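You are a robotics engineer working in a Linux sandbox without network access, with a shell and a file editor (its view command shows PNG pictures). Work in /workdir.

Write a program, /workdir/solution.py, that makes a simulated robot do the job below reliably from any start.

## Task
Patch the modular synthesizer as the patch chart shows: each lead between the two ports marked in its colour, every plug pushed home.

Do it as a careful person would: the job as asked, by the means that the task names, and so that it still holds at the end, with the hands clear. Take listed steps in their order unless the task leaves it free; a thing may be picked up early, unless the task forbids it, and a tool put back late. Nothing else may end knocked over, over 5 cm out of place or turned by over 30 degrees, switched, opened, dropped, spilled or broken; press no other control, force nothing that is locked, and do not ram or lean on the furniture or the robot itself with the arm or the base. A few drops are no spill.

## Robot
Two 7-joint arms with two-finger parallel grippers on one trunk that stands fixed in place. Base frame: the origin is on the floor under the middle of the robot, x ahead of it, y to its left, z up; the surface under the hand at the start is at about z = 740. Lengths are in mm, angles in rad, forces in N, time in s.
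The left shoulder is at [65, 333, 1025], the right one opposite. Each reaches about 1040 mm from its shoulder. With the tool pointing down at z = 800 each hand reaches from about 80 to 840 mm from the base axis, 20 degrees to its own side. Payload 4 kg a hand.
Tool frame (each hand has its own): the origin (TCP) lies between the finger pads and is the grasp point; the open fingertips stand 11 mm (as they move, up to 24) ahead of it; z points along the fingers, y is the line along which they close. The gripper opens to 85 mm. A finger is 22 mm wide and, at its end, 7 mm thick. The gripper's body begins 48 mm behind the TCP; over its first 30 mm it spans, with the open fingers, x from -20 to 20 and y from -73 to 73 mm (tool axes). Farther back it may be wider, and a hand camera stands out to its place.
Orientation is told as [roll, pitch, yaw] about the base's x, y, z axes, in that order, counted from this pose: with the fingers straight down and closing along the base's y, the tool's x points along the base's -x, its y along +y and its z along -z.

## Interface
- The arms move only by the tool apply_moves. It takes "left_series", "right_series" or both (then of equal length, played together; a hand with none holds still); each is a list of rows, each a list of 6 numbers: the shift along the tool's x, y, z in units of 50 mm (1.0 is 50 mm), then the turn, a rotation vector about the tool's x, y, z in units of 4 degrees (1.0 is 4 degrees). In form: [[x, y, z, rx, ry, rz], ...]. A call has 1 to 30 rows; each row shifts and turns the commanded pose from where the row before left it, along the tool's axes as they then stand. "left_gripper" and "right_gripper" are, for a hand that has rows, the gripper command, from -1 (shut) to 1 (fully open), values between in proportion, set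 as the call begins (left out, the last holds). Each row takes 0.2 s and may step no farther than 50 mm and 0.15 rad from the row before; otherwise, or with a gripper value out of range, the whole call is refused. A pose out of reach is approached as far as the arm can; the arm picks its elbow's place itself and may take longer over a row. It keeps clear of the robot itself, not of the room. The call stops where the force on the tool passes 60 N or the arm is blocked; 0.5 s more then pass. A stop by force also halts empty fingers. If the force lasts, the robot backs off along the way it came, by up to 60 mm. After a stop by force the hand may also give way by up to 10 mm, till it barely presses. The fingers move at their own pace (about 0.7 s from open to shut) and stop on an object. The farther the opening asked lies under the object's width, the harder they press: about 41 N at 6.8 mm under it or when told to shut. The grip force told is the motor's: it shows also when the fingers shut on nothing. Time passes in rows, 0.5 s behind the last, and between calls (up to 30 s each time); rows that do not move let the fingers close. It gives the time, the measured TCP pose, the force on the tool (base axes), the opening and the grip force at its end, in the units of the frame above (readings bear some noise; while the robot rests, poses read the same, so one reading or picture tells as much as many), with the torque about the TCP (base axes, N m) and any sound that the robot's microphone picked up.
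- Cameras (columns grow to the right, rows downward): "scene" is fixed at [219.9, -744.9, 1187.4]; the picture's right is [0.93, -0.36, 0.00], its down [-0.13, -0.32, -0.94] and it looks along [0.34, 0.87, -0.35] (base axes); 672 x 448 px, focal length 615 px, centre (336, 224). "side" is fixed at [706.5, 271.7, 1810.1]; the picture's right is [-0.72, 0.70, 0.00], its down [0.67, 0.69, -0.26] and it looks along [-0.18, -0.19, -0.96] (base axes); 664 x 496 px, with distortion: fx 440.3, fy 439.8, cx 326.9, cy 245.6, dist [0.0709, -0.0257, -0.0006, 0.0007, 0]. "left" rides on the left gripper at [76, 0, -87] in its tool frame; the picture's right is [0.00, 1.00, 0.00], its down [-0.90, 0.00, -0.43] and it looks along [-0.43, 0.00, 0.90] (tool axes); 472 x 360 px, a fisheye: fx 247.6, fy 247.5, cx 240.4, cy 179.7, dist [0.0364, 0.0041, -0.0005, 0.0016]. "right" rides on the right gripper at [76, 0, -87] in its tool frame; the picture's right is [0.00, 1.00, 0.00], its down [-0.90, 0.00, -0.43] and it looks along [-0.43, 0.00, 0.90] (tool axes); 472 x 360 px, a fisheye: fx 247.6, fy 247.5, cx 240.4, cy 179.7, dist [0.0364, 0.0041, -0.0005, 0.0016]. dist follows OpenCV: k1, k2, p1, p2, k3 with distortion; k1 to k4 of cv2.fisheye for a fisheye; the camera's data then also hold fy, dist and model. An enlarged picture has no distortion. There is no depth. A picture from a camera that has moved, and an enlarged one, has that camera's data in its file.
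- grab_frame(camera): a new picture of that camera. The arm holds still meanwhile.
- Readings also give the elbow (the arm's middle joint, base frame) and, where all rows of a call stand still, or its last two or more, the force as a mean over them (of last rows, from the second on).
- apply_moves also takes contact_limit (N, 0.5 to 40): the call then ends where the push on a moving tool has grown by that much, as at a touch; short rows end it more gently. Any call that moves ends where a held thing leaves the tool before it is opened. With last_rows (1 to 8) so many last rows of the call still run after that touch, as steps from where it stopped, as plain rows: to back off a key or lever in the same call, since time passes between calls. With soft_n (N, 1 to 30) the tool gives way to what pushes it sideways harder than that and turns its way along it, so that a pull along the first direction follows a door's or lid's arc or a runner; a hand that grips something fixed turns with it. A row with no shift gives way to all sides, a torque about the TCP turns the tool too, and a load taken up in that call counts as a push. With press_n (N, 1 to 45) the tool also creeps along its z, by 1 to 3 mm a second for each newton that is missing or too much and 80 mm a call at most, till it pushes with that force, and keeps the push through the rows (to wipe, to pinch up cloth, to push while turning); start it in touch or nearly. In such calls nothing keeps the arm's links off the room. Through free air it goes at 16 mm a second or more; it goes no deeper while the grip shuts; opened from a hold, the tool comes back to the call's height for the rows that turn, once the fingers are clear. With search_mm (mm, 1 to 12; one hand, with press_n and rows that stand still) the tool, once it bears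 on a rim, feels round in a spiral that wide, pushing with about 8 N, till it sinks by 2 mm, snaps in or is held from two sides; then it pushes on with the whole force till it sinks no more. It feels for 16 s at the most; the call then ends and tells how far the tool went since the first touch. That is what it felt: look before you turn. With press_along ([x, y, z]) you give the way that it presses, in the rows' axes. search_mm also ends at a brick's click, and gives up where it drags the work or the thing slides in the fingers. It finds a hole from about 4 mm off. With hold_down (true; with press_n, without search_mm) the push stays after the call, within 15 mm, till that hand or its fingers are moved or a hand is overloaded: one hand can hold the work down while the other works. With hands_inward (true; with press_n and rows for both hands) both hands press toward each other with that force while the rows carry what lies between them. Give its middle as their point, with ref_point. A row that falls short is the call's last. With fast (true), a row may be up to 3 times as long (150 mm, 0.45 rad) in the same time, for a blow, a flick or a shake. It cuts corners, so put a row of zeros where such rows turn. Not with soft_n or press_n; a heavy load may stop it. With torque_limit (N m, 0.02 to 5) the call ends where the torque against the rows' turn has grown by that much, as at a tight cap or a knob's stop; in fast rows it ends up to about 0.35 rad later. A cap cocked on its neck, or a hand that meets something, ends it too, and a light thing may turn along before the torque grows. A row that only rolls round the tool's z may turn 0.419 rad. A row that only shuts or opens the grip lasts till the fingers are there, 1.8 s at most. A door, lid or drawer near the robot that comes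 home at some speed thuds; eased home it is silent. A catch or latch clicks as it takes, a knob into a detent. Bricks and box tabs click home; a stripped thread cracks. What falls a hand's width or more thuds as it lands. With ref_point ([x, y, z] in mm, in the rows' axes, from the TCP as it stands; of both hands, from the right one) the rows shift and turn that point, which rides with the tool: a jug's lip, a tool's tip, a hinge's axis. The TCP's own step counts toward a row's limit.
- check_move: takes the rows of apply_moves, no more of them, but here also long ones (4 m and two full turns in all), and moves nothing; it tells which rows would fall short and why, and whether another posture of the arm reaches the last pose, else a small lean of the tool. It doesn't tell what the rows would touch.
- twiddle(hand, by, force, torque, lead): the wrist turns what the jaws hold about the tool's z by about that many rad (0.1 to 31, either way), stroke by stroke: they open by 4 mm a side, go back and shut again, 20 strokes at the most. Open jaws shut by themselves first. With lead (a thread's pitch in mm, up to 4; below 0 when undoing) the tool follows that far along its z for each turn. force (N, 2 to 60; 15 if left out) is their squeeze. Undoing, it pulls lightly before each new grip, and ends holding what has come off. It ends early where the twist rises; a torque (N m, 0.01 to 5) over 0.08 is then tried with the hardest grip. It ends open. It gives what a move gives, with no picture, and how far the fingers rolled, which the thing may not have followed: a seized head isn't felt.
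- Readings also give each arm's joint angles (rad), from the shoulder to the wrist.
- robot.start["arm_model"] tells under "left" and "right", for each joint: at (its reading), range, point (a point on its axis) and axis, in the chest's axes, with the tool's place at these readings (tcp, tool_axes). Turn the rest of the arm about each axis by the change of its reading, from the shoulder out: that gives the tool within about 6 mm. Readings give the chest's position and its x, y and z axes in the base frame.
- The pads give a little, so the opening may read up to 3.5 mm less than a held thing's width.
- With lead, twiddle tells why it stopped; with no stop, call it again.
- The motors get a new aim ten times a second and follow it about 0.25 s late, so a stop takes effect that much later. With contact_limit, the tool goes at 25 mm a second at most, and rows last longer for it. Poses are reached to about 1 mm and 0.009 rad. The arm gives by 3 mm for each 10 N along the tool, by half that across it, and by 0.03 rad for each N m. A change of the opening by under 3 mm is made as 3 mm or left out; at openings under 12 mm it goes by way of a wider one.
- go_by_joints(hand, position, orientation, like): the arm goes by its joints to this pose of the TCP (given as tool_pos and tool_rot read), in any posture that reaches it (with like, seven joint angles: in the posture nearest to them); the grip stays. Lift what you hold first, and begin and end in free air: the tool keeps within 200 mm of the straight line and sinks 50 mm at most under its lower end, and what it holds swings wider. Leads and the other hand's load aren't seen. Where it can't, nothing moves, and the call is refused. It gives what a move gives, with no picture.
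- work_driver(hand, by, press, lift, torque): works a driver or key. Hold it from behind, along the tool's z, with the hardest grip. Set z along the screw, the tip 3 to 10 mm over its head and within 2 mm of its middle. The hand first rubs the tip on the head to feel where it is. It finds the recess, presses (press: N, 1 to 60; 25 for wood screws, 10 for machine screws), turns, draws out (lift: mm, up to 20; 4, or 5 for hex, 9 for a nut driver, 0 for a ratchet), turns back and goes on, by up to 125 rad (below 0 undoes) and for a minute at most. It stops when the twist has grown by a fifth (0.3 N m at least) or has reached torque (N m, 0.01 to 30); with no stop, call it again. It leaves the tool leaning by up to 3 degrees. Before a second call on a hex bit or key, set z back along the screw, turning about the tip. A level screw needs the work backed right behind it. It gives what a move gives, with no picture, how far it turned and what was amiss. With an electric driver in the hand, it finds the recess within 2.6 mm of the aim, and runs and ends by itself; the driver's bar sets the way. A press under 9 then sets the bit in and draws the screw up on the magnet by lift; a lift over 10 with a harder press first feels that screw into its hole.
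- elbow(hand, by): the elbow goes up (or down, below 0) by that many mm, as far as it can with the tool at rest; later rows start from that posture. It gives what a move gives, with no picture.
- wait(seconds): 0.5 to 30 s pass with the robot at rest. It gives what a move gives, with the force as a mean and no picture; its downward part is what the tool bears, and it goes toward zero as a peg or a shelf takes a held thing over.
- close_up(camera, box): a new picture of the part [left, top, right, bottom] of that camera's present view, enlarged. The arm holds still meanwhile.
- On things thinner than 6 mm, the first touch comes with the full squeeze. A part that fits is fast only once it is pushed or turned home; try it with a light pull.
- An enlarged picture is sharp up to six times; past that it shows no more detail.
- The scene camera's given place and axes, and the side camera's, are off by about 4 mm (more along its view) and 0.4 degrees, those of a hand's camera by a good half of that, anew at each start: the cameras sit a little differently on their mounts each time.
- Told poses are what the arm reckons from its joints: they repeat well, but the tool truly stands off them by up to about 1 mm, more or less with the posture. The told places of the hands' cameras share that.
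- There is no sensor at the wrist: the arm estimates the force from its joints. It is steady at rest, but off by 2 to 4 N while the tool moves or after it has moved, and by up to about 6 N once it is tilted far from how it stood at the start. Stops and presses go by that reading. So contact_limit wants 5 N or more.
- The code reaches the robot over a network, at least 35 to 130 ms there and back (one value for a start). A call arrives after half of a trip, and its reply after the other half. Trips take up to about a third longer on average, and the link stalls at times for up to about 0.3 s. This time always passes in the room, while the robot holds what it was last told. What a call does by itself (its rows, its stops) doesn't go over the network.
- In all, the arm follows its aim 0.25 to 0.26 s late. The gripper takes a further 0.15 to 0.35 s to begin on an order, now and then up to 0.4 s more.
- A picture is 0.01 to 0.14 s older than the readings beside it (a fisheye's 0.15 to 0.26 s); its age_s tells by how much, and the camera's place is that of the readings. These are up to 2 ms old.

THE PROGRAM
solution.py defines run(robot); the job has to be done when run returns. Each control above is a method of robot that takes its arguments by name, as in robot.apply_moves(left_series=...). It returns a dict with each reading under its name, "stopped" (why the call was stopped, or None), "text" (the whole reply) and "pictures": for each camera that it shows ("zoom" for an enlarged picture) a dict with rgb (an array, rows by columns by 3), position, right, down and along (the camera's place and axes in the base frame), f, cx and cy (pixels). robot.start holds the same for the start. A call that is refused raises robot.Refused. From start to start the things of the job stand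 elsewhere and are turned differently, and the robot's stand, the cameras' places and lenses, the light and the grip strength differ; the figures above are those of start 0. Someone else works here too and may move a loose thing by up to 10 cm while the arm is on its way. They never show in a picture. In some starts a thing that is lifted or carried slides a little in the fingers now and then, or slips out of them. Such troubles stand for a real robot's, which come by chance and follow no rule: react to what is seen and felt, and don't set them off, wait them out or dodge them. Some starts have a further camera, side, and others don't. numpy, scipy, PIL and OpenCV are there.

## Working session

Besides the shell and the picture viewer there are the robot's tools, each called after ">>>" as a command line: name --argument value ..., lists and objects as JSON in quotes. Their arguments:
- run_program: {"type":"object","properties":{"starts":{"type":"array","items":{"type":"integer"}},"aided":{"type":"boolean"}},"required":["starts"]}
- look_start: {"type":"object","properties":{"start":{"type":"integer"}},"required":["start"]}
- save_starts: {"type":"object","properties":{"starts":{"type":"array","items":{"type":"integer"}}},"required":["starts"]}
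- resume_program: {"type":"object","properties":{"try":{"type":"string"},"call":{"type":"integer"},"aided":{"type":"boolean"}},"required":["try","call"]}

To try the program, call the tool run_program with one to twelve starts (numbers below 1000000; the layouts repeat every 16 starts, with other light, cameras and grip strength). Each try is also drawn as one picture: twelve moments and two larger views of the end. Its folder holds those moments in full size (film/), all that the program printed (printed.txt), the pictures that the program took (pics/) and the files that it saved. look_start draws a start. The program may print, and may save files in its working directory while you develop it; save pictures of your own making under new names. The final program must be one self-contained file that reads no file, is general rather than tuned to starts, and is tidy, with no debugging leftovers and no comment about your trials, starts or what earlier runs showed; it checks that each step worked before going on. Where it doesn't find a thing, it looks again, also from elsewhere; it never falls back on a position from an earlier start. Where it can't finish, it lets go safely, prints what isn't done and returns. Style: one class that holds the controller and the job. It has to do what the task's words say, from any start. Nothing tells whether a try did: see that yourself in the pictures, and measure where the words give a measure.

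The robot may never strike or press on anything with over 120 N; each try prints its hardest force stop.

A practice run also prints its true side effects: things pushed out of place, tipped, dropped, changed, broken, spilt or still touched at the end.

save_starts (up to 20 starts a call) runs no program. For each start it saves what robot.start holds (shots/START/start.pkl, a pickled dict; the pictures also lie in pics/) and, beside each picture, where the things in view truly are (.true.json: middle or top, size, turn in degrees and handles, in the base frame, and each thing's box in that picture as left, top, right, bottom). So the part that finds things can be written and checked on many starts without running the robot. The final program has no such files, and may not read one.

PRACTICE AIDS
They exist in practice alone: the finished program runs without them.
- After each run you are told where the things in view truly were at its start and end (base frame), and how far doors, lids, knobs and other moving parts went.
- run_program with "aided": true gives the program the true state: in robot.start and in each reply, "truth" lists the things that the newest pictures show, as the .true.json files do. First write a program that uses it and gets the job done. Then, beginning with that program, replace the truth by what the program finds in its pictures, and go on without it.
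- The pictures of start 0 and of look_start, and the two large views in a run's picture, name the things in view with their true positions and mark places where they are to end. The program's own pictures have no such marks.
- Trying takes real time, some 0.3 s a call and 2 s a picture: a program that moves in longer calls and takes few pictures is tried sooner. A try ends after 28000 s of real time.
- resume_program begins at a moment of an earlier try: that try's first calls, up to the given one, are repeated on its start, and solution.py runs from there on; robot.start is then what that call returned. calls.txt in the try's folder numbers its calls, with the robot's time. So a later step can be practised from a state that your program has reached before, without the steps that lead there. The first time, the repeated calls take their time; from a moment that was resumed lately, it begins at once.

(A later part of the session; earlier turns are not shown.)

View /workdir/tmp/m_scene0.png

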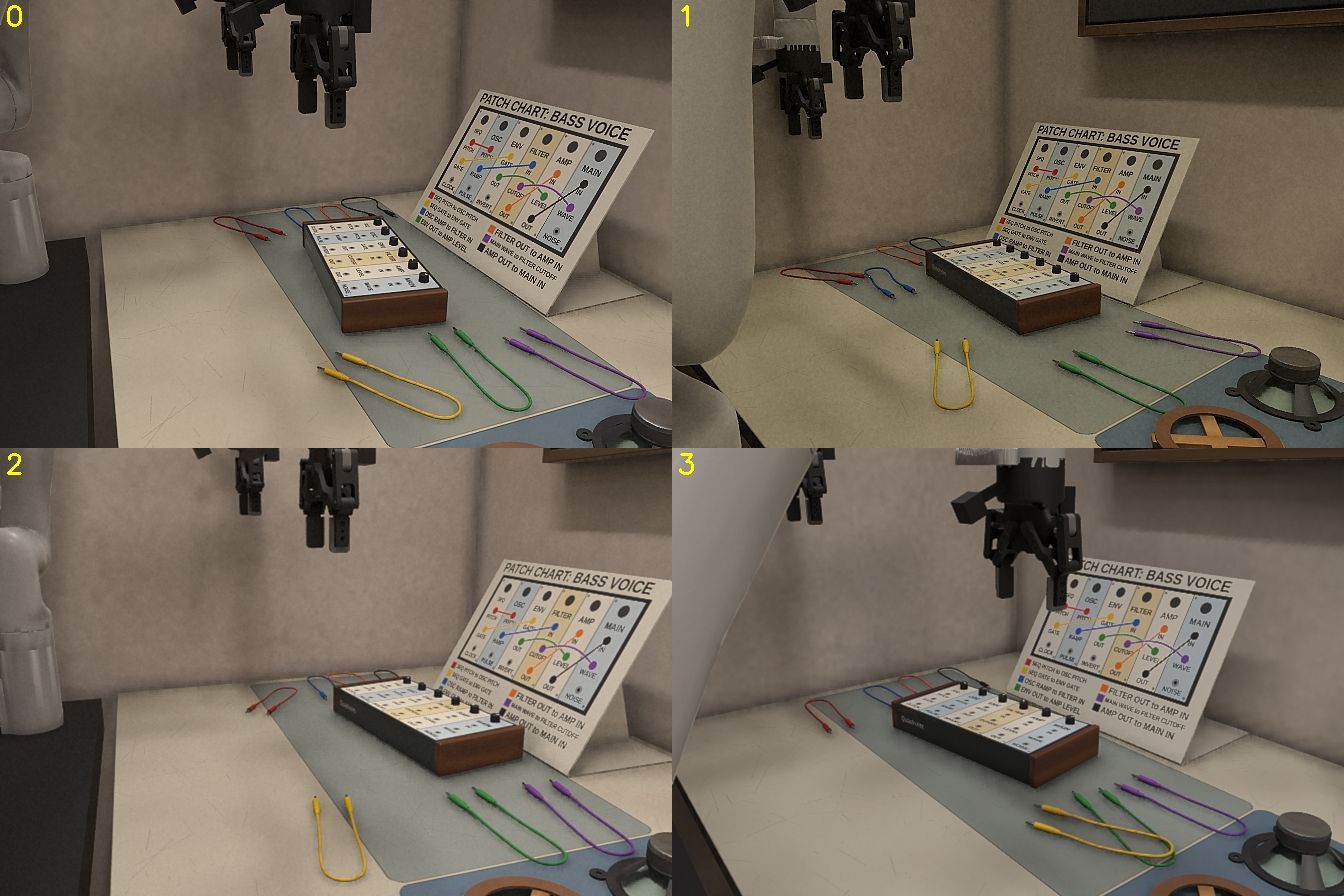

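View /workdir/tmp/m_scene1.png

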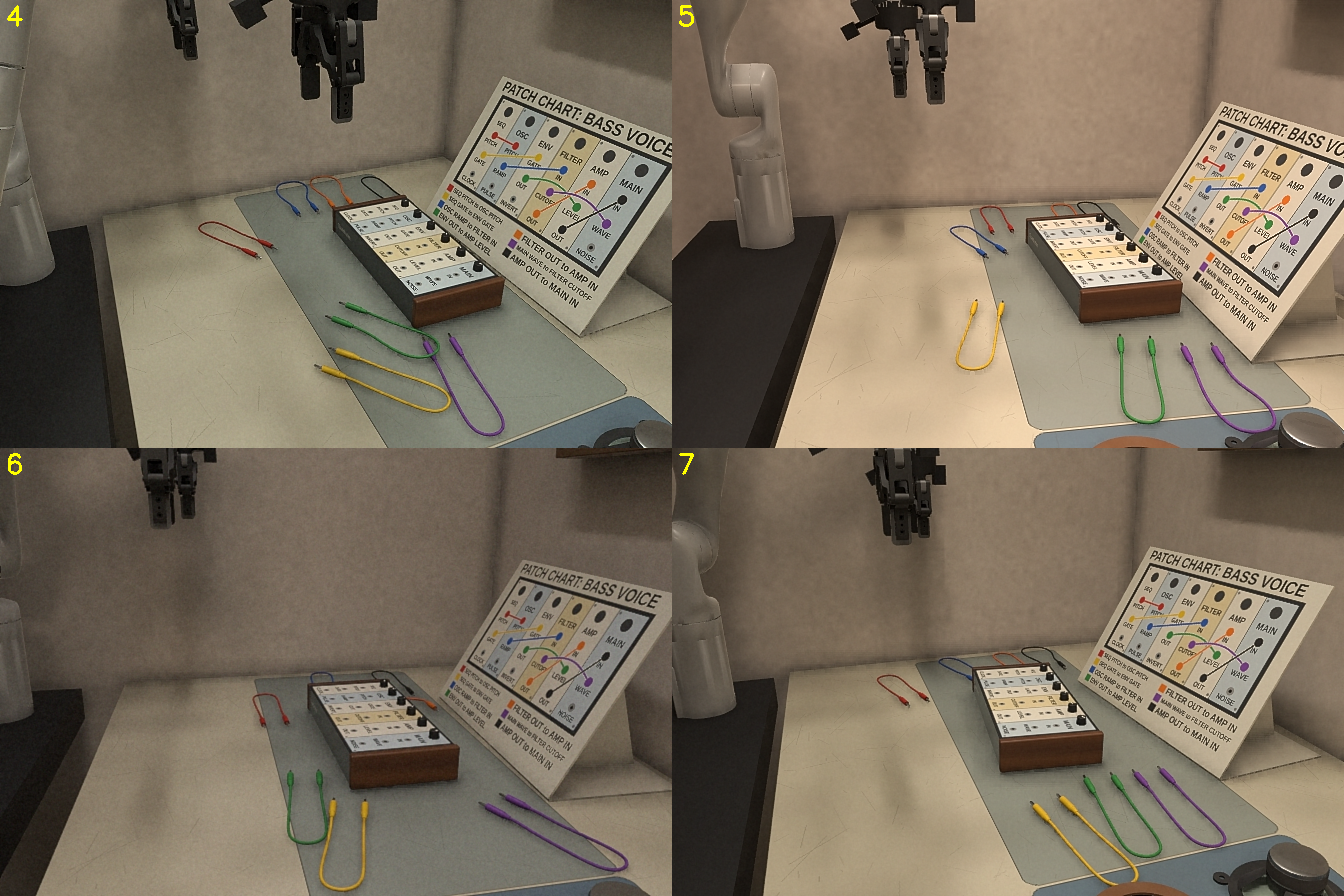

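View /workdir/tmp/m_scene2.png

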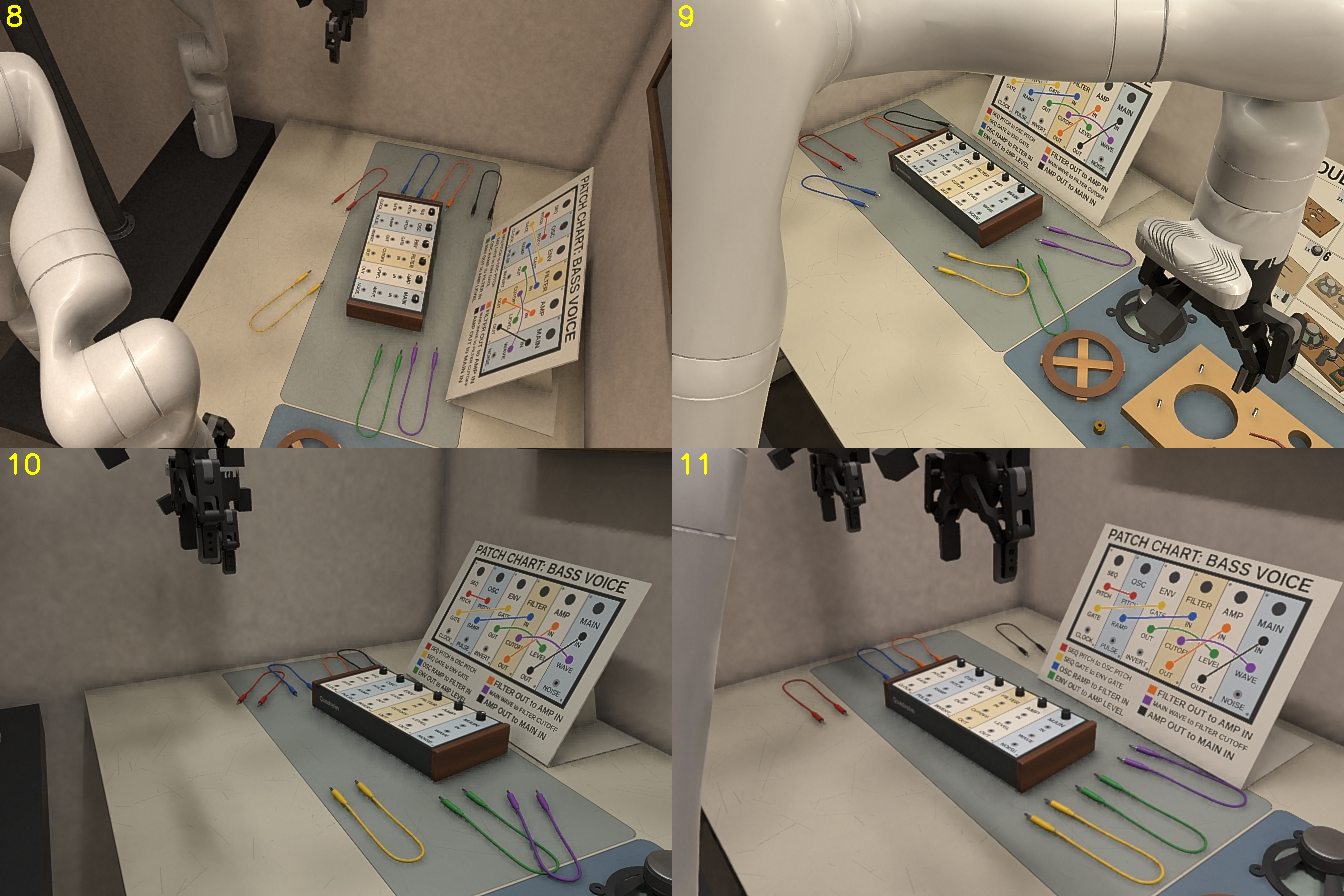

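View /workdir/tmp/m_scene3.png

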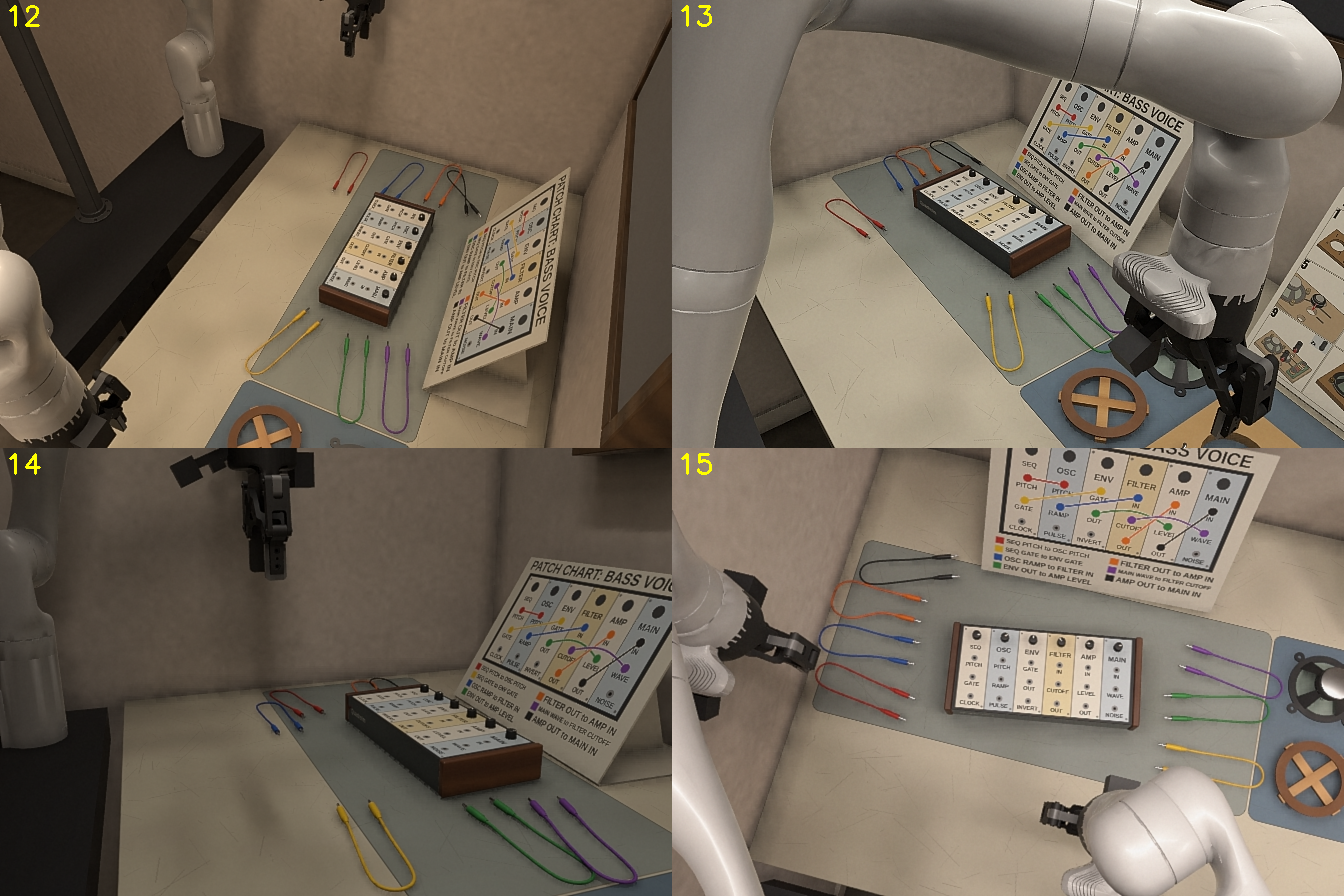

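View /workdir/tmp/m_left0.png

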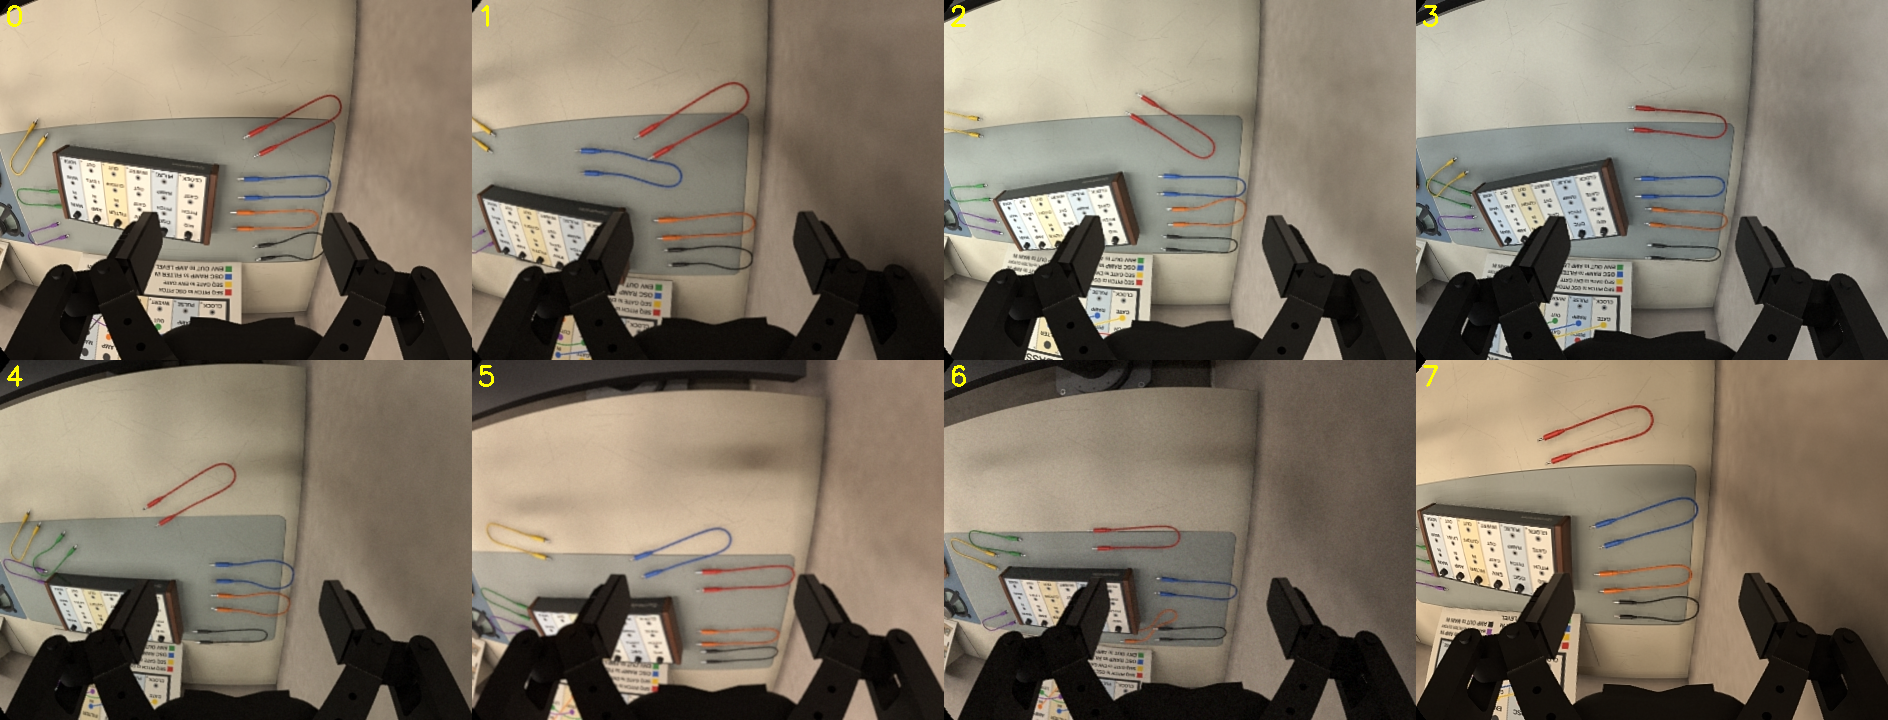

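View /workdir/tmp/m_left1.png

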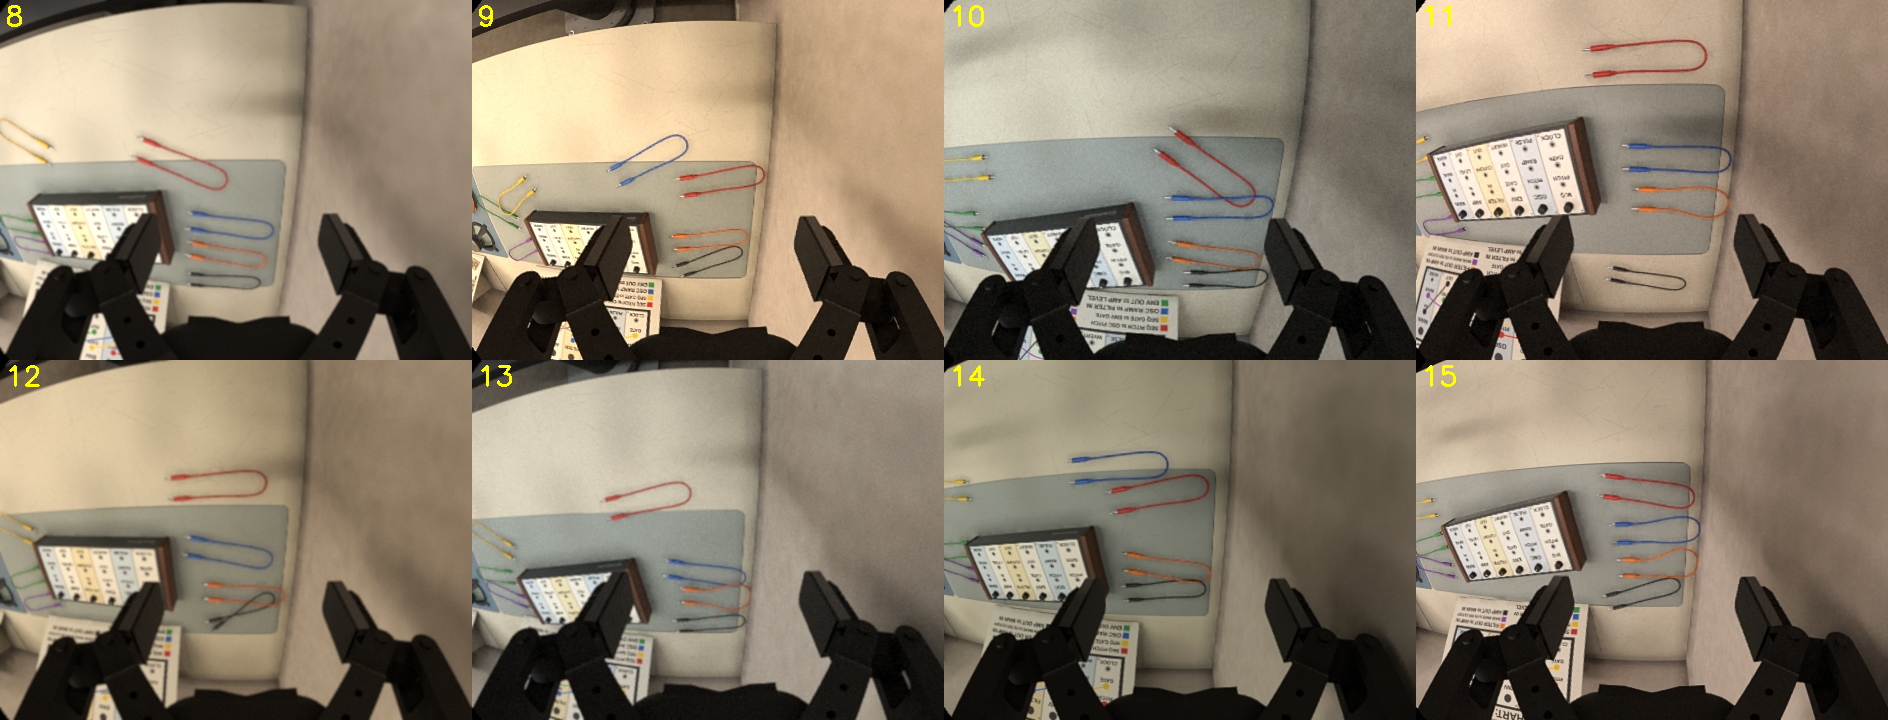

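```bash
cd /workdir; python3 -c "
import pickle, json, glob, numpy as np
for i in range(16):
    s=pickle.load(open(f'shots/{i}/start.pkl','rb'))
    print(i, s['left_tool_pos'], s['left_tool_rot'], s['right_tool_pos'], s['right_tool_rot'], s['chest position'], list(s['pictures']), [ (round(s['pictures'][c]['f']), s['pictures'][c]['rgb'].shape[:2], s['pictures'][c].get('model')) for c in ('left','right')])
    th={}
    for f in glob.glob(f'shots/{i}/pics/*.true.json'):
        for t in json.load(open(f))['things']:
            th[(t['name'],tuple(t['centre']))]=t
    print('    ', [(k[0].replace(' plug',''),[int(x) for x in k[1]]) for k in sorted(th) if 'lead' not in k[0]])
"
```

```text
0 [448.5, 307.2, 1068.4] [-0.002, -0.005, 0.002] [451.2, -87.7, 1060.7] [0.0, -0.002, 0.002] [-0.0, 0.1, 1024.9] ['scene', 'right', 'left', 'side'] [(248, (360, 472), 'fisheye'), (248, (360, 472), 'fisheye')]
     [('blue', [570, 322, 744]), ('blue', [610, 323, 744]), ('green', [604, -120, 744]), ('green', [644, -120, 744]), ('orange', [644, 309, 744]), ('orange', [684, 309, 744]), ('red', [481, 329, 744]), ('red', [516, 348, 744]), ('yellow', [447, -138, 744]), ('yellow', [480, -116, 744])]
1 [465.7, 419.9, 1009.9] [0.0, 0.0, 0.0] [375.8, -8.0, 1094.1] [0.002, 0.0, 0.0] [0.1, -0.0, 1024.7] ['scene', 'right', 'left', 'side'] [(248, (360, 472), 'fisheye'), (248, (360, 472), 'fisheye')]
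     [('blue', [508, 215, 744]), ('blue', [548, 213, 744]), ('green', [550, -166, 744]), ('green', [590, -164, 744]), ('orange', [640, 335, 744]), ('orange', [680, 338, 744]), ('red', [481, 320, 744]), ('red', [515, 339, 745]), ('yellow', [454, -9, 744]), ('yellow', [488, -32, 744])]
2 [449.7, 364.7, 1099.5] [0.0, 0.0, 0.002] [450.8, -88.5, 1063.9] [0.0, 0.0, 0.002] [0.0, 0.1, 1024.9] ['scene', 'right', 'left', 'side'] [(248, (360, 472), 'fisheye'), (248, (360, 472), 'fisheye')]
     [('blue', [578, 334, 744]), ('blue', [618, 332, 744]), ('green', [602, -152, 744]), ('green', [642, -149, 744]), ('orange', [655, 350, 744]), ('orange', [695, 350, 744]), ('red', [427, 298, 744]), ('red', [460, 276, 744]), ('yellow', [431, -109, 744]), ('yellow', [470, -118, 744])]
3 [434.6, 326.1, 1097.2] [0.0, 0.0, 0.0] [530.6, -115.9, 1027.2] [0.0, 0.0, 0.0] [-0.0, -0.0, 1024.7] ['scene', 'right', 'left', 'side'] [(248, (360, 472), 'fisheye'), (248, (360, 472), 'fisheye')]
     [('blue', [568, 309, 744]), ('blue', [608, 309, 744]), ('green', [607, -137, 744]), ('green', [644, -153, 744]), ('orange', [639, 329, 744]), ('orange', [679, 324, 744]), ('red', [431, 302, 744]), ('red', [470, 298, 744]), ('yellow', [522, -158, 744]), ('yellow', [557, -132, 745])]
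4 [381.3, 387.0, 1076.9] [0.0, 0.0, 0.0] [455.7, -63.0, 1100.4] [0.0, 0.0, 0.0] [0.0, 0.0, 1024.9] ['scene', 'right', 'left', 'side'] [(248, (360, 472), 'fisheye'), (248, (360, 472), 'fisheye')]
     [('blue', [557, 350, 744]), ('blue', [597, 350, 744]), ('green', [495, -10, 744]), ('green', [528, 13, 744]), ('orange', [635, 349, 744]), ('orange', [675, 346, 744]), ('red', [429, 228, 744]), ('red', [464, 247, 744]), ('yellow', [442, -103, 744]), ('yellow', [473, -78, 744])]
5 [324.4, 325.8, 1025.1] [0.0, 0.0, 0.0] [376.3, -6.6, 1063.1] [0.002, -0.002, 0.0] [-0.1, 0.2, 1024.7] ['scene', 'right', 'left', 'side'] [(248, (360, 472), 'fisheye'), (248, (360, 472), 'fisheye')]
     [('blue', [457, 200, 744]), ('blue', [494, 214, 744]), ('green', [605, -135, 744]), ('green', [644, -146, 744]), ('orange', [639, 312, 744]), ('orange', [679, 312, 744]), ('red', [487, 318, 744]), ('red', [527, 320, 744]), ('yellow', [423, -5, 744]), ('yellow', [461, -15, 744])]
6 [393.0, 375.6, 1087.4] [-0.003, 0.0, 0.0] [375.5, -17.7, 1092.8] [0.0, 0.002, 0.002] [-0.0, -0.2, 1024.9] ['scene', 'right', 'left', 'side'] [(248, (360, 472), 'fisheye'), (248, (360, 472), 'fisheye')]
     [('blue', [614, 334, 744]), ('blue', [654, 329, 744]), ('green', [520, -12, 744]), ('green', [560, -17, 744]), ('orange', [776, 226, 744]), ('orange', [816, 229, 744]), ('red', [501, 204, 744]), ('red', [541, 205, 744]), ('yellow', [561, -102, 744]), ('yellow', [600, -113, 744])]
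7 [473.8, 410.2, 1037.2] [-0.003, -0.002, 0.0] [374.1, -37.2, 1084.3] [0.0, 0.0, 0.0] [0.1, -0.1, 1024.9] ['scene', 'right', 'left', 'side'] [(248, (360, 472), 'fisheye'), (248, (360, 472), 'fisheye')]
     [('blue', [552, 321, 744]), ('blue', [591, 333, 744]), ('green', [604, -122, 744]), ('green', [644, -127, 744]), ('orange', [651, 317, 744]), ('orange', [691, 322, 744]), ('red', [403, 247, 744]), ('red', [441, 257, 744]), ('yellow', [516, -163, 744]), ('yellow', [556, -157, 744])]
8 [377.8, 390.9, 1057.4] [0.0, 0.0, 0.0] [487.2, -536.7, 1037.6] [0.0, 0.002, 0.0] [-0.1, -0.1, 1024.9] ['scene', 'right', 'left', 'side'] [(248, (360, 472), 'fisheye'), (248, (360, 472), 'fisheye')]
     [('blue', [567, 307, 744]), ('blue', [606, 300, 744]), ('green', [613, -147, 744]), ('green', [653, -148, 744]), ('orange', [642, 300, 744]), ('orange', [681, 291, 744]), ('red', [418, 230, 744]), ('red', [454, 213, 744]), ('yellow', [412, -13, 744]), ('yellow', [447, -32, 744])]
9 [403.4, 486.0, 1106.3] [0.0, 0.0, 0.0] [503.8, -499.7, 1089.0] [0.0, 0.0, 0.0] [0.1, -0.1, 1024.7] ['scene', 'right', 'left', 'side'] [(248, (360, 472), 'fisheye'), (248, (360, 472), 'fisheye')]
     [('blue', [514, 284, 744]), ('blue', [550, 302, 744]), ('green', [654, -64, 744]), ('green', [691, -80, 744]), ('orange', [688, 406, 744]), ('orange', [728, 411, 744]), ('red', [539, 430, 744]), ('red', [579, 437, 744]), ('yellow', [543, 18, 744]), ('yellow', [578, 37, 744])]
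10 [485.6, 318.8, 1001.4] [0.0, 0.0, 0.0] [375.8, -14.7, 1087.8] [0.0, 0.0, 0.0] [-0.1, -0.1, 1024.9] ['scene', 'right', 'left', 'side'] [(248, (360, 472), 'fisheye'), (248, (360, 472), 'fisheye')]
     [('blue', [606, 312, 745]), ('blue', [645, 313, 744]), ('green', [654, -139, 744]), ('green', [694, -136, 744]), ('orange', [700, 318, 744]), ('orange', [739, 309, 744]), ('red', [505, 318, 744]), ('red', [537, 294, 744]), ('yellow', [529, -55, 744]), ('yellow', [569, -53, 744])]
11 [509.4, 365.4, 1032.4] [0.0, -0.002, 0.0] [450.6, -91.8, 1082.4] [0.0, 0.0, 0.0] [-0.2, -0.1, 1024.7] ['scene', 'right', 'left', 'side'] [(248, (360, 472), 'fisheye'), (248, (360, 472), 'fisheye')]
     [('blue', [554, 335, 744]), ('blue', [593, 333, 744]), ('green', [605, -123, 744]), ('green', [645, -119, 744]), ('orange', [631, 348, 744]), ('orange', [671, 346, 744]), ('red', [399, 283, 744]), ('red', [439, 284, 744]), ('yellow', [515, -126, 744]), ('yellow', [554, -119, 744])]
12 [451.2, 435.2, 1086.8] [0.0, 0.002, 0.003] [494.2, -523.5, 1027.0] [0.0, 0.0, 0.0] [-0.1, -0.0, 1024.9] ['scene', 'right', 'left', 'side'] [(248, (360, 472), 'fisheye'), (248, (360, 472), 'fisheye')]
     [('blue', [572, 347, 744]), ('blue', [611, 339, 744]), ('green', [655, -98, 744]), ('green', [693, -87, 744]), ('orange', [681, 374, 744]), ('orange', [720, 372, 744]), ('red', [452, 321, 744]), ('red', [492, 323, 744]), ('yellow', [542, -72, 744]), ('yellow', [579, -87, 744])]
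13 [424.3, 461.9, 1106.4] [0.0, 0.0, 0.0] [494.4, -522.8, 1029.2] [0.0, 0.0, 0.0] [0.1, -0.1, 1024.8] ['scene', 'right', 'left', 'side'] [(248, (360, 472), 'fisheye'), (248, (360, 472), 'fisheye')]
     [('blue', [618, 380, 744]), ('blue', [657, 373, 744]), ('green', [661, -103, 744]), ('green', [701, -103, 744]), ('orange', [690, 408, 744]), ('orange', [730, 404, 744]), ('red', [476, 260, 744]), ('red', [516, 267, 744]), ('yellow', [576, -55, 744]), ('yellow', [612, -73, 744])]
14 [465.1, 421.5, 1075.2] [0.002, -0.002, 0.0] [374.9, -24.3, 1035.5] [-0.002, -0.002, 0.0] [0.0, -0.0, 1024.8] ['scene', 'right', 'left', 'side'] [(248, (360, 472), 'fisheye'), (248, (360, 472), 'fisheye')]
     [('blue', [433, 232, 744]), ('blue', [473, 234, 744]), ('green', [596, -125, 744]), ('green', [636, -121, 744]), ('orange', [621, 318, 744]), ('orange', [660, 314, 745]), ('red', [491, 301, 744]), ('red', [530, 308, 744]), ('yellow', [446, -74, 744]), ('yellow', [486, -78, 744])]
15 [472.4, 412.1, 1102.4] [0.002, 0.0, 0.002] [376.2, -15.2, 1022.8] [0.002, 0.0, 0.002] [-0.2, 0.2, 1024.6] ['scene', 'right', 'left', 'side'] [(248, (360, 472), 'fisheye'), (248, (360, 472), 'fisheye')]
     [('blue', [575, 343, 744]), ('blue', [615, 344, 744]), ('green', [594, -148, 744]), ('green', [633, -140, 744]), ('orange', [655, 353, 744]), ('orange', [695, 352, 744]), ('red', [480, 330, 744]), ('red', [520, 324, 744]), ('yellow', [503, -149, 744]), ('yellow', [543, -147, 744])]
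```

>>> look_start --start 15

```text
time_s: 0.0
left_tool_pos: [472.4, 412.1, 1102.4]
left_tool_rot: [0.002, 0.0, 0.002]
left_wrist_force: [0.0, 0.0, 0.0]
left_moment: [0.0, 0.0, 0.0]
left_width: 85.2
left_grasp_force: 0.1
left_joint angles: [0.592, 0.405, 1.213, 1.405, -0.377, 1.587, -2.555]
left_elbow: [207.0, 242.0, 1409.0]
right_tool_pos: [376.2, -15.2, 1022.8]
right_tool_rot: [0.002, 0.0, 0.002]
right_wrist_force: [0.0, 0.0, 0.0]
right_moment: [0.0, 0.0, 0.0]
right_width: 85.2
right_grasp_force: 0.0
right_joint angles: [0.742, 0.351, -0.056, 1.504, 0.019, 1.286, 2.344]
right_elbow: [170.0, -236.1, 1420.1]
chest position: [-0.2, 0.2, 1024.6]
chest axes: [[1.0, 0.0004, 0.0], [-0.0004, 1.0, 0.0], [0.0, 0.0, 1.0]]
pictures: runs/002_start15/pics/000_scene.png, runs/002_start15/pics/000_right.png, runs/002_start15/pics/000_left.png, runs/002_start15/pics/000_side.png
```

```bash
cd /workdir; cat > lib.py <<'EOF'
import math, time, pickle
import numpy as np, cv2
from scipy.spatial.transform import Rotation as Rot
R0=np.diag([-1.,1.,-1.])
def rpy2R(r): return Rot.from_euler('xyz',r).as_matrix()@R0
def R2rpy(R): return Rot.from_matrix(R@R0.T).as_euler('xyz')
def unit(v): v=np.asarray(v,float); return v/np.linalg.norm(v)
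def frame(z,x):
    z=unit(z); x=np.asarray(x,float); x=unit(x-z*(x@z)); return np.column_stack([x,np.cross(z,x),z])
def rot(axis,deg): return Rot.from_rotvec(unit(axis)*math.radians(deg)).as_matrix()
class Dev:
    def __init__(s,robot):
        s.r=robot; s.last=robot.start; s.n=0
        s.cmd={h:s.pose(h) for h in('left','right')}
    def pose(s,h): return np.array(s.last[h+'_tool_pos'],float), rpy2R(s.last[h+'_tool_rot'])
    def rows(s,h,p,R,step=40,ang=0.13,n=None):
        p0,Ra=s.cmd[h]; p=np.asarray(p,float)
        w=Rot.from_matrix(Ra.T@R).as_rotvec()
        if n is None: n=max(1,math.ceil(np.linalg.norm(p-p0)/step),math.ceil(np.linalg.norm(w)/ang))
        out=[]
        for i in range(n):
            Ri=Ra@Rot.from_rotvec(w*i/n).as_matrix()
            out.append(list(Ri.T@(p-p0)/n/50)+list(np.degrees(w/n)/4))
        return [[float(x) for x in r] for r in out]
    def move(s,h,p,R=None,grip=None,step=40,ang=0.13,**kw):
        if R is None: R=s.cmd[h][1]
        rows=s.rows(h,p,R,step,ang)
        for i in range(0,len(rows),30):
            a={h+'_series':rows[i:i+30]}
            if grip is not None: a[h+'_gripper']=grip
            s.last=s.r.apply_moves(**a,**kw)
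            if s.last['stopped']: break
        s.cmd[h]=(np.asarray(p,float),R)
        q,Q=s.pose(h)
        err=np.linalg.norm(q-p); ea=np.linalg.norm(Rot.from_matrix(Q.T@R).as_rotvec())
        if s.last['stopped'] or err>3 or ea>0.03:
            print('MOVE',h,np.round(p),'->',q,'err',round(err,1),round(ea,3),s.last['stopped']); s.cmd[h]=(q,Q)
        return s.last
    def grip(s,h,w):
        s.last=s.r.apply_moves(**{h+'_series':[[0]*6]*3,h+'_gripper':w/42.5-1}); return s.last
    def snap(s,cam,name,box=None):
        t=time.time()
        o=s.r.grab_frame(camera=cam) if box is None else s.r.close_up(camera=cam,box=[int(b) for b in box])
        pic=o['pictures']['zoom' if box is not None else cam]
        pickle.dump({'pic':pic,'state':{k:v for k,v in s.last.items() if k!='pictures'},'truth':o.get('truth')},open(name+'.pkl','wb'))
        cv2.imwrite(name+'.png',pic['rgb'][:,:,::-1])
        return o
    def say(s,tag=''):
        L=s.last
        print(tag,'t',L['time_s'],*[f"| {h[0]} {L[h+'_tool_pos']} F{L[h+'_wrist_force']} w{L[h+'_width']} g{L[h+'_grasp_force']}" for h in('left','right')],L['stopped'] or '')
EOF
cat > exp.py <<'EOF'
def run(robot):
    import os
    print(os.getcwd(), os.listdir('.'))
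    d=Dev(robot)
    t=time.time()
    # camera looking straight down, the hand tilted forward
    R=frame([0.43,0,-0.9],[0.9,0,0.43])
    print(robot.check_move(right_series=d.rows('right',[560,100,930],R0,n=1))['text'])
    o=d.move('left',[400,380,1050],R0); print(o['text'], list(o.keys()), list(o['pictures'].keys()), time.time()-t)
    R=frame([-0.43,0,-0.9],[-0.9,0,0.43])
    o=d.move('right',[600,100,900],R0); print(time.time()-t)
    o=d.snap('right','a'); print(o['text'], list(o.keys()), time.time()-t)
    o=d.snap('right','b',[100,40,380,250]); print(o['text'], {k:(v if k!='rgb' else v.shape) for k,v in o['pictures']['zoom'].items()}, time.time()-t)
    o=d.snap('right','c',[200,130,280,190]); print({k:(v if k!='rgb' else v.shape) for k,v in o['pictures']['zoom'].items()}, time.time()-t)
    o=d.snap('right','d',[0,0,472,360]); print({k:(v if k!='rgb' else v.shape) for k,v in o['pictures']['zoom'].items()}, time.time()-t)
    o=d.snap('scene','e',[410,80,660,320]); print({k:(v if k!='rgb' else v.shape) for k,v in o['pictures']['zoom'].items()}, time.time()-t)
    o=d.snap('scene','f',[300,310,400,400]); print({k:(v if k!='rgb' else v.shape) for k,v in o['pictures']['zoom'].items()}, time.time()-t)
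    o=d.snap('scene','g',[290,200,460,340]); 
    print(o.get('truth'))
EOF
cat lib.py exp.py > solution.py
```

```text
(no output)
```

>>> run_program --starts '[0]' --aided true

```text
start 0: the program ran to its end; ended at 4 s after 10 calls; force stops 0; side effects: none; picture: runs/003_start0/film.png
truly, at the start (base frame, mm): red lead middle [454.0, 420.0, 742.0]; red plug middle [481.0, 329.0, 744.0], turned 65.0 degrees; red plug middle [516.0, 348.0, 744.0], turned 172.0 degrees; yellow lead middle [516.0, -204.0, 742.0]; yellow plug middle [447.0, -138.0, 744.0], turned -171.0 degrees; yellow plug middle [480.0, -116.0, 744.0], turned 61.0 degrees; blue lead middle [588.0, 416.0, 742.0]; blue plug middle [570.0, 322.0, 744.0], turned 38.0 degrees; blue plug middle [610.0, 323.0, 744.0], turned 145.0 degrees; green lead middle [624.0, -214.0, 742.0]; green plug middle [604.0, -120.0, 744.0], turned 155.0 degrees; green plug middle [644.0, -120.0, 744.0], turned 27.0 degrees; orange lead middle [664.0, 402.0, 742.0]; orange plug middle [644.0, 309.0, 744.0], turned 43.0 degrees; orange plug middle [684.0, 309.0, 744.0], turned 136.0 degrees; purple lead middle [750.0, -247.0, 742.0]
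truly, at the end (base frame, mm): red lead middle [454.0, 420.0, 742.0]; red plug middle [481.0, 329.0, 744.0], turned 65.0 degrees; red plug middle [516.0, 348.0, 744.0], turned 172.0 degrees; yellow lead middle [516.0, -204.0, 742.0]; yellow plug middle [447.0, -138.0, 744.0], turned -171.0 degrees; yellow plug middle [480.0, -116.0, 744.0], turned 61.0 degrees; blue lead middle [588.0, 416.0, 742.0]; blue plug middle [570.0, 322.0, 744.0], turned 38.0 degrees; blue plug middle [610.0, 323.0, 744.0], turned 145.0 degrees; green lead middle [624.0, -214.0, 742.0]; green plug middle [604.0, -120.0, 744.0], turned 155.0 degrees; green plug middle [644.0, -120.0, 744.0], turned 27.0 degrees; orange lead middle [664.0, 402.0, 742.0]; orange plug middle [644.0, 309.0, 744.0], turned 43.0 degrees; orange plug middle [684.0, 309.0, 744.0], turned 136.0 degrees; purple lead middle [750.0, -247.0, 742.0]
 672, 3)} 4.649486064910889
[{'name': 'red lead', 'centre': [454.0, 420.0, 742.0], 'corners': [[412.0, 462.0, 742.0], [471.0, 348.0, 744.0], [506.0, 367.0, 744.0], [442.0, 478.0, 742.0]], 'top_z': 744.0}, {'name': 'red plug', 'centre': [481.0, 329.0, 744.0], 'size': [9.0, 9.0, 49.0], 'yaw': 65.0, 'tilt': 90, 'foot_top_z': [740.0, 749.0]}, {'name': 'red plug', 'centre': [516.0, 348.0, 744.0], 'size': [9.0, 9.0, 49.0], 'yaw': 172.0, 'tilt': 90, 'foot_top_z': [740.0, 749.0]}, {'name': 'yellow lead', 'centre': [516.0, -204.0, 742.0], 'corners': [[459.0, -157.0, 744.0], [534.0, -260.0, 742.0], [562.0, -241.0, 742.0], [492.0, -134.0, 744.0]], 'top_z': 744.0}, {'name': 'yellow plug', 'centre': [447.0, -138.0, 744.0], 'size': [9.0, 9.0, 49.0], 'yaw': -171.0, 'tilt': 90, 'foot_top_z': [740.0, 749.0]}, {'name': 'yellow plug', 'centre': [480.0, -116.0, 744.0], 'size': [9.0, 9.0, 49.0], 'yaw':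 61.0, 'tilt': 90, 'foot_top_z': [740.0, 749.0]}, {'name': 'blue lead', 'centre': [588.0, 416.0, 742.0], 'corners': [[569.0, 472.0, 742.0], [570.0, 344.0, 744.0], [610.0, 345.0, 744.0], [603.0, 473.0, 742.0]], 'top_z': 744.0}, {'name': 'blue plug', 'centre': [570.0, 322.0, 744.0], 'size': [9.0, 9.0, 49.0], 'yaw': 38.0, 'tilt': 90, 'foot_top_z': [740.0, 749.0]}, {'name': 'blue plug', 'centre': [610.0, 323.0, 744.0], 'size': [9.0, 9.0, 49.0], 'yaw': 145.0, 'tilt': 90, 'foot_top_z': [740.0, 749.0]}, {'name': 'green lead', 'centre': [624.0, -214.0, 742.0], 'corners': [[604.0, -143.0, 744.0], [608.0, -270.0, 742.0], [642.0, -270.0, 742.0], [644.0, -142.0, 744.0]], 'top_z': 744.0}, {'name': 'green plug', 'centre': [604.0, -120.0, 744.0], 'size': [9.0, 9.0, 49.0], 'yaw': 155.0, 'tilt': 90, 'foot_top_z': [740.0, 749.0]}, {'name': 'green plug', 'centre': [644.0, -120.0, 744.0], 'size': [9.0, 9.0, 49.0], 'yaw': 27.0, 'tilt': 90, 'foot_top_z': [740.0, 749.0]}, {'name': 'orange lead', 'centre': [664.0, 402.0, 742.0], 'corners': [[647.0, 459.0, 742.0], [644.0, 331.0, 744.0], [684.0, 331.0, 744.0], [681.0, 459.0, 742.0]], 'top_z': 744.0}, {'name': 'orange plug', 'centre': [644.0, 309.0, 744.0], 'size': [9.0, 9.0, 49.0], 'yaw': 43.0, 'tilt': 90, 'foot_top_z': [740.0, 749.0]}, {'name': 'orange plug', 'centre': [684.0, 309.0, 744.0], 'size': [9.0, 9.0, 49.0], 'yaw': 136.0, 'tilt': 90, 'foot_top_z': [740.0, 749.0]}, {'name': 'purple lead', 'centre': [750.0, -247.0, 742.0], 'corners': [[708.0, -187.0, 744.0], [753.0, -306.0, 742.0], [785.0, -295.0, 742.0], [746.0, -174.0, 744.0]], 'top_z': 744.0}]
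```

```bash
cd /workdir; ls -R runs/003_start0 | head -60; cut -c1-600 runs/003_start0/printed.txt | grep -v "^left_\|^right_\|^chest" | head -40; cat runs/003_start0/calls.txt
```

```text
runs/003_start0:
a.pkl
a.png
b.pkl
b.png
c.pkl
c.png
calls.txt
d.pkl
d.png
e.pkl
e.png
f.pkl
f.png
film
film.png
g.pkl
g.png
pics
printed.txt
solution.py

runs/003_start0/film:
00_0s.png
01_0s.png
02_0s.png
03_0s.png
04_0s.png
05_0s.png
06_4s.png
07_4s.png
08_4s.png
09_4s.png
10_4s.png
11_4s.png

runs/003_start0/pics:
000_left.json
000_left.png
000_right.json
000_right.png
000_scene.json
000_scene.png
000_side.json
000_side.png
004_right.json
004_right.png
005_zoom.json
005_zoom.png
006_zoom.json
006_zoom.png
007_zoom.json
007_zoom.png
008_zoom.json
008_zoom.png
009_zoom.json
009_zoom.png
010_zoom.json
010_zoom.png
/workdir/runs/003_start0 ['.link', 'solution.py', 'printed.txt', 'pics']
every row is in reach
time_s: 1.2
left joints allow a turn about the tool's z of: [5.934, -1.222]
1.5160191059112549
taken ['stopped', 'text', 'taken', 'truth', 'pictures'] 2.263880968093872
1.36 times; it has an f, cx and cy of its own {'position': array([523.8, 100.6, 986.6]), 'right': array([-0.0023,  1.    , -0.0021]), 'down': array([0.9028, 0.003 , 0.4301]), 'along': array([ 4.301e-01, -9.000e-04, -9.028e-01]), 'f': 336.9, 'cx': 236.6, 'cy': 299.2, 'age_s': 0.251, 'rgb': (472, 472, 3)} 2.809413433074951
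{'position': array([523.9, 100.6, 986.5]), 'right': array([-0.0021,  1.    , -0.0017]), 'down': array([0.9026, 0.0027, 0.4307]), 'along': array([ 4.307e-01, -7.000e-04, -9.026e-01]), 'f': 1431.3, 'cx': 237.9, 'cy': 352.3, 'age_s': 0.244, 'rgb': (472, 472, 3)} 3.3155477046966553
{'position': array([523.9, 100.5, 987.2]), 'right': array([-2.e-03,  1.e+00, -6.e-04]), 'down': array([0.9019, 0.002 , 0.432 ]), 'along': array([ 4.320e-01,  2.000e-04, -9.019e-01]), 'f': 110.0, 'cx': 235.8, 'cy': 235.8, 'age_s': 0.224, 'rgb': (472, 472, 3)} 3.8532047271728516
{'position': array([ 219.9, -744.9, 1187.4]), 'right': array([ 0.9316, -0.3636,  0.    ]), 'down': array([-0.1262, -0.3234, -0.9378]), 'along': array([ 0.341 ,  0.8736, -0.3471]), 'f': 1148.8, 'cx': 44.8, 'cy': 268.8, 'age_s': 0.078, 'rgb': (448, 672, 3)} 4.271353244781494
{'position': array([ 219.9, -744.9, 1187.4]), 'right': array([ 0.9316, -0.3636,  0.    ]), 'down': array([-0.1262, -0.3234, -0.9378]), 'along': array([ 0.341 ,  0.8736, -0.3471]), 'f': 3063.5, 'cx': 266.3, 'cy': -428.1, 'age_s': 0.091, 'rgb': (448, 672, 3)} 4.649486064910889
[{'name': 'red lead', 'centre': [454.0, 420.0, 742.0], 'corners': [[412.0, 462.0, 742.0], [471.0, 348.0, 744.0], [506.0, 367.0, 744.0], [442.0, 478.0, 742.0]], 'top_z': 744.0}, {'name': 'red plug', 'centre': [481.0, 329.0, 744.0], 'size': [9.0, 9.0, 49.0], 'yaw': 65.0, 'tilt': 90, 'foot_top_z': [740.0, 749.0]}, {'name': 'red plug', 'centre': [516.0, 348.0, 744.0], 'size': [9.0, 9.0, 49.0], 'yaw': 172.0, 'tilt': 90, 'foot_top_z': [740.0, 749.0]}, {'name': 'yellow lead', 'centre': [516.0, -204.0, 742.0], 'corners': [[459.0, -157.0, 744.0], [534.0, -260.0, 742.0], [562.0, -241.0, 742.0], [492.0, 
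1 0.1 s check_move
2 1.2 s apply_moves
3 3.4 s apply_moves
4 3.5 s grab_frame
5 3.5 s close_up
6 3.6 s close_up
7 3.7 s close_up
8 3.8 s close_up
9 3.8 s close_up
10 3.9 s close_up
```

```bash
cd /workdir; cat > mont.py <<'EOF'
import sys, cv2, numpy as np
def mont(files,out,cols=3,scale=1.0,labels=True):
    ims=[]
    for f in files:
        im=cv2.imread(f) if isinstance(f,str) else f
        if scale!=1: im=cv2.resize(im,None,fx=scale,fy=scale,interpolation=cv2.INTER_AREA if scale<1 else cv2.INTER_CUBIC)
        if labels and isinstance(f,str): cv2.putText(im,f.split('/')[-1][:-4],(3,14),0,0.5,(0,255,255),1)
        ims.append(im)
    h=max(i.shape[0] for i in ims); w=max(i.shape[1] for i in ims)
    ims=[cv2.copyMakeBorder(i,0,h-i.shape[0],0,w-i.shape[1],0) for i in ims]
    while len(ims)%cols: ims.append(np.zeros_like(ims[0]))
    cv2.imwrite(out,np.vstack([np.hstack(ims[i:i+cols]) for i in range(0,len(ims),cols)]))
if __name__=='__main__':
    mont(sys.argv[3:],'/workdir/tmp/m.png',int(sys.argv[1]),float(sys.argv[2]))
EOF
cd runs/003_start0; python3 ../../mont.py 3 1 a.png b.png c.png e.png f.png g.png; cat ../../runs/002_start15/pics/000_scene.json
```

```text
{"position": [361.5, 93.3, 1793.0], "right": [0.2369, -0.9715, 0.0], "down": [-0.9455, -0.2306, -0.23], "along": [0.2234, 0.0545, -0.9732], "f": 615.4, "cx": 336.0, "cy": 224.0, "age_s": 0.108}
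```

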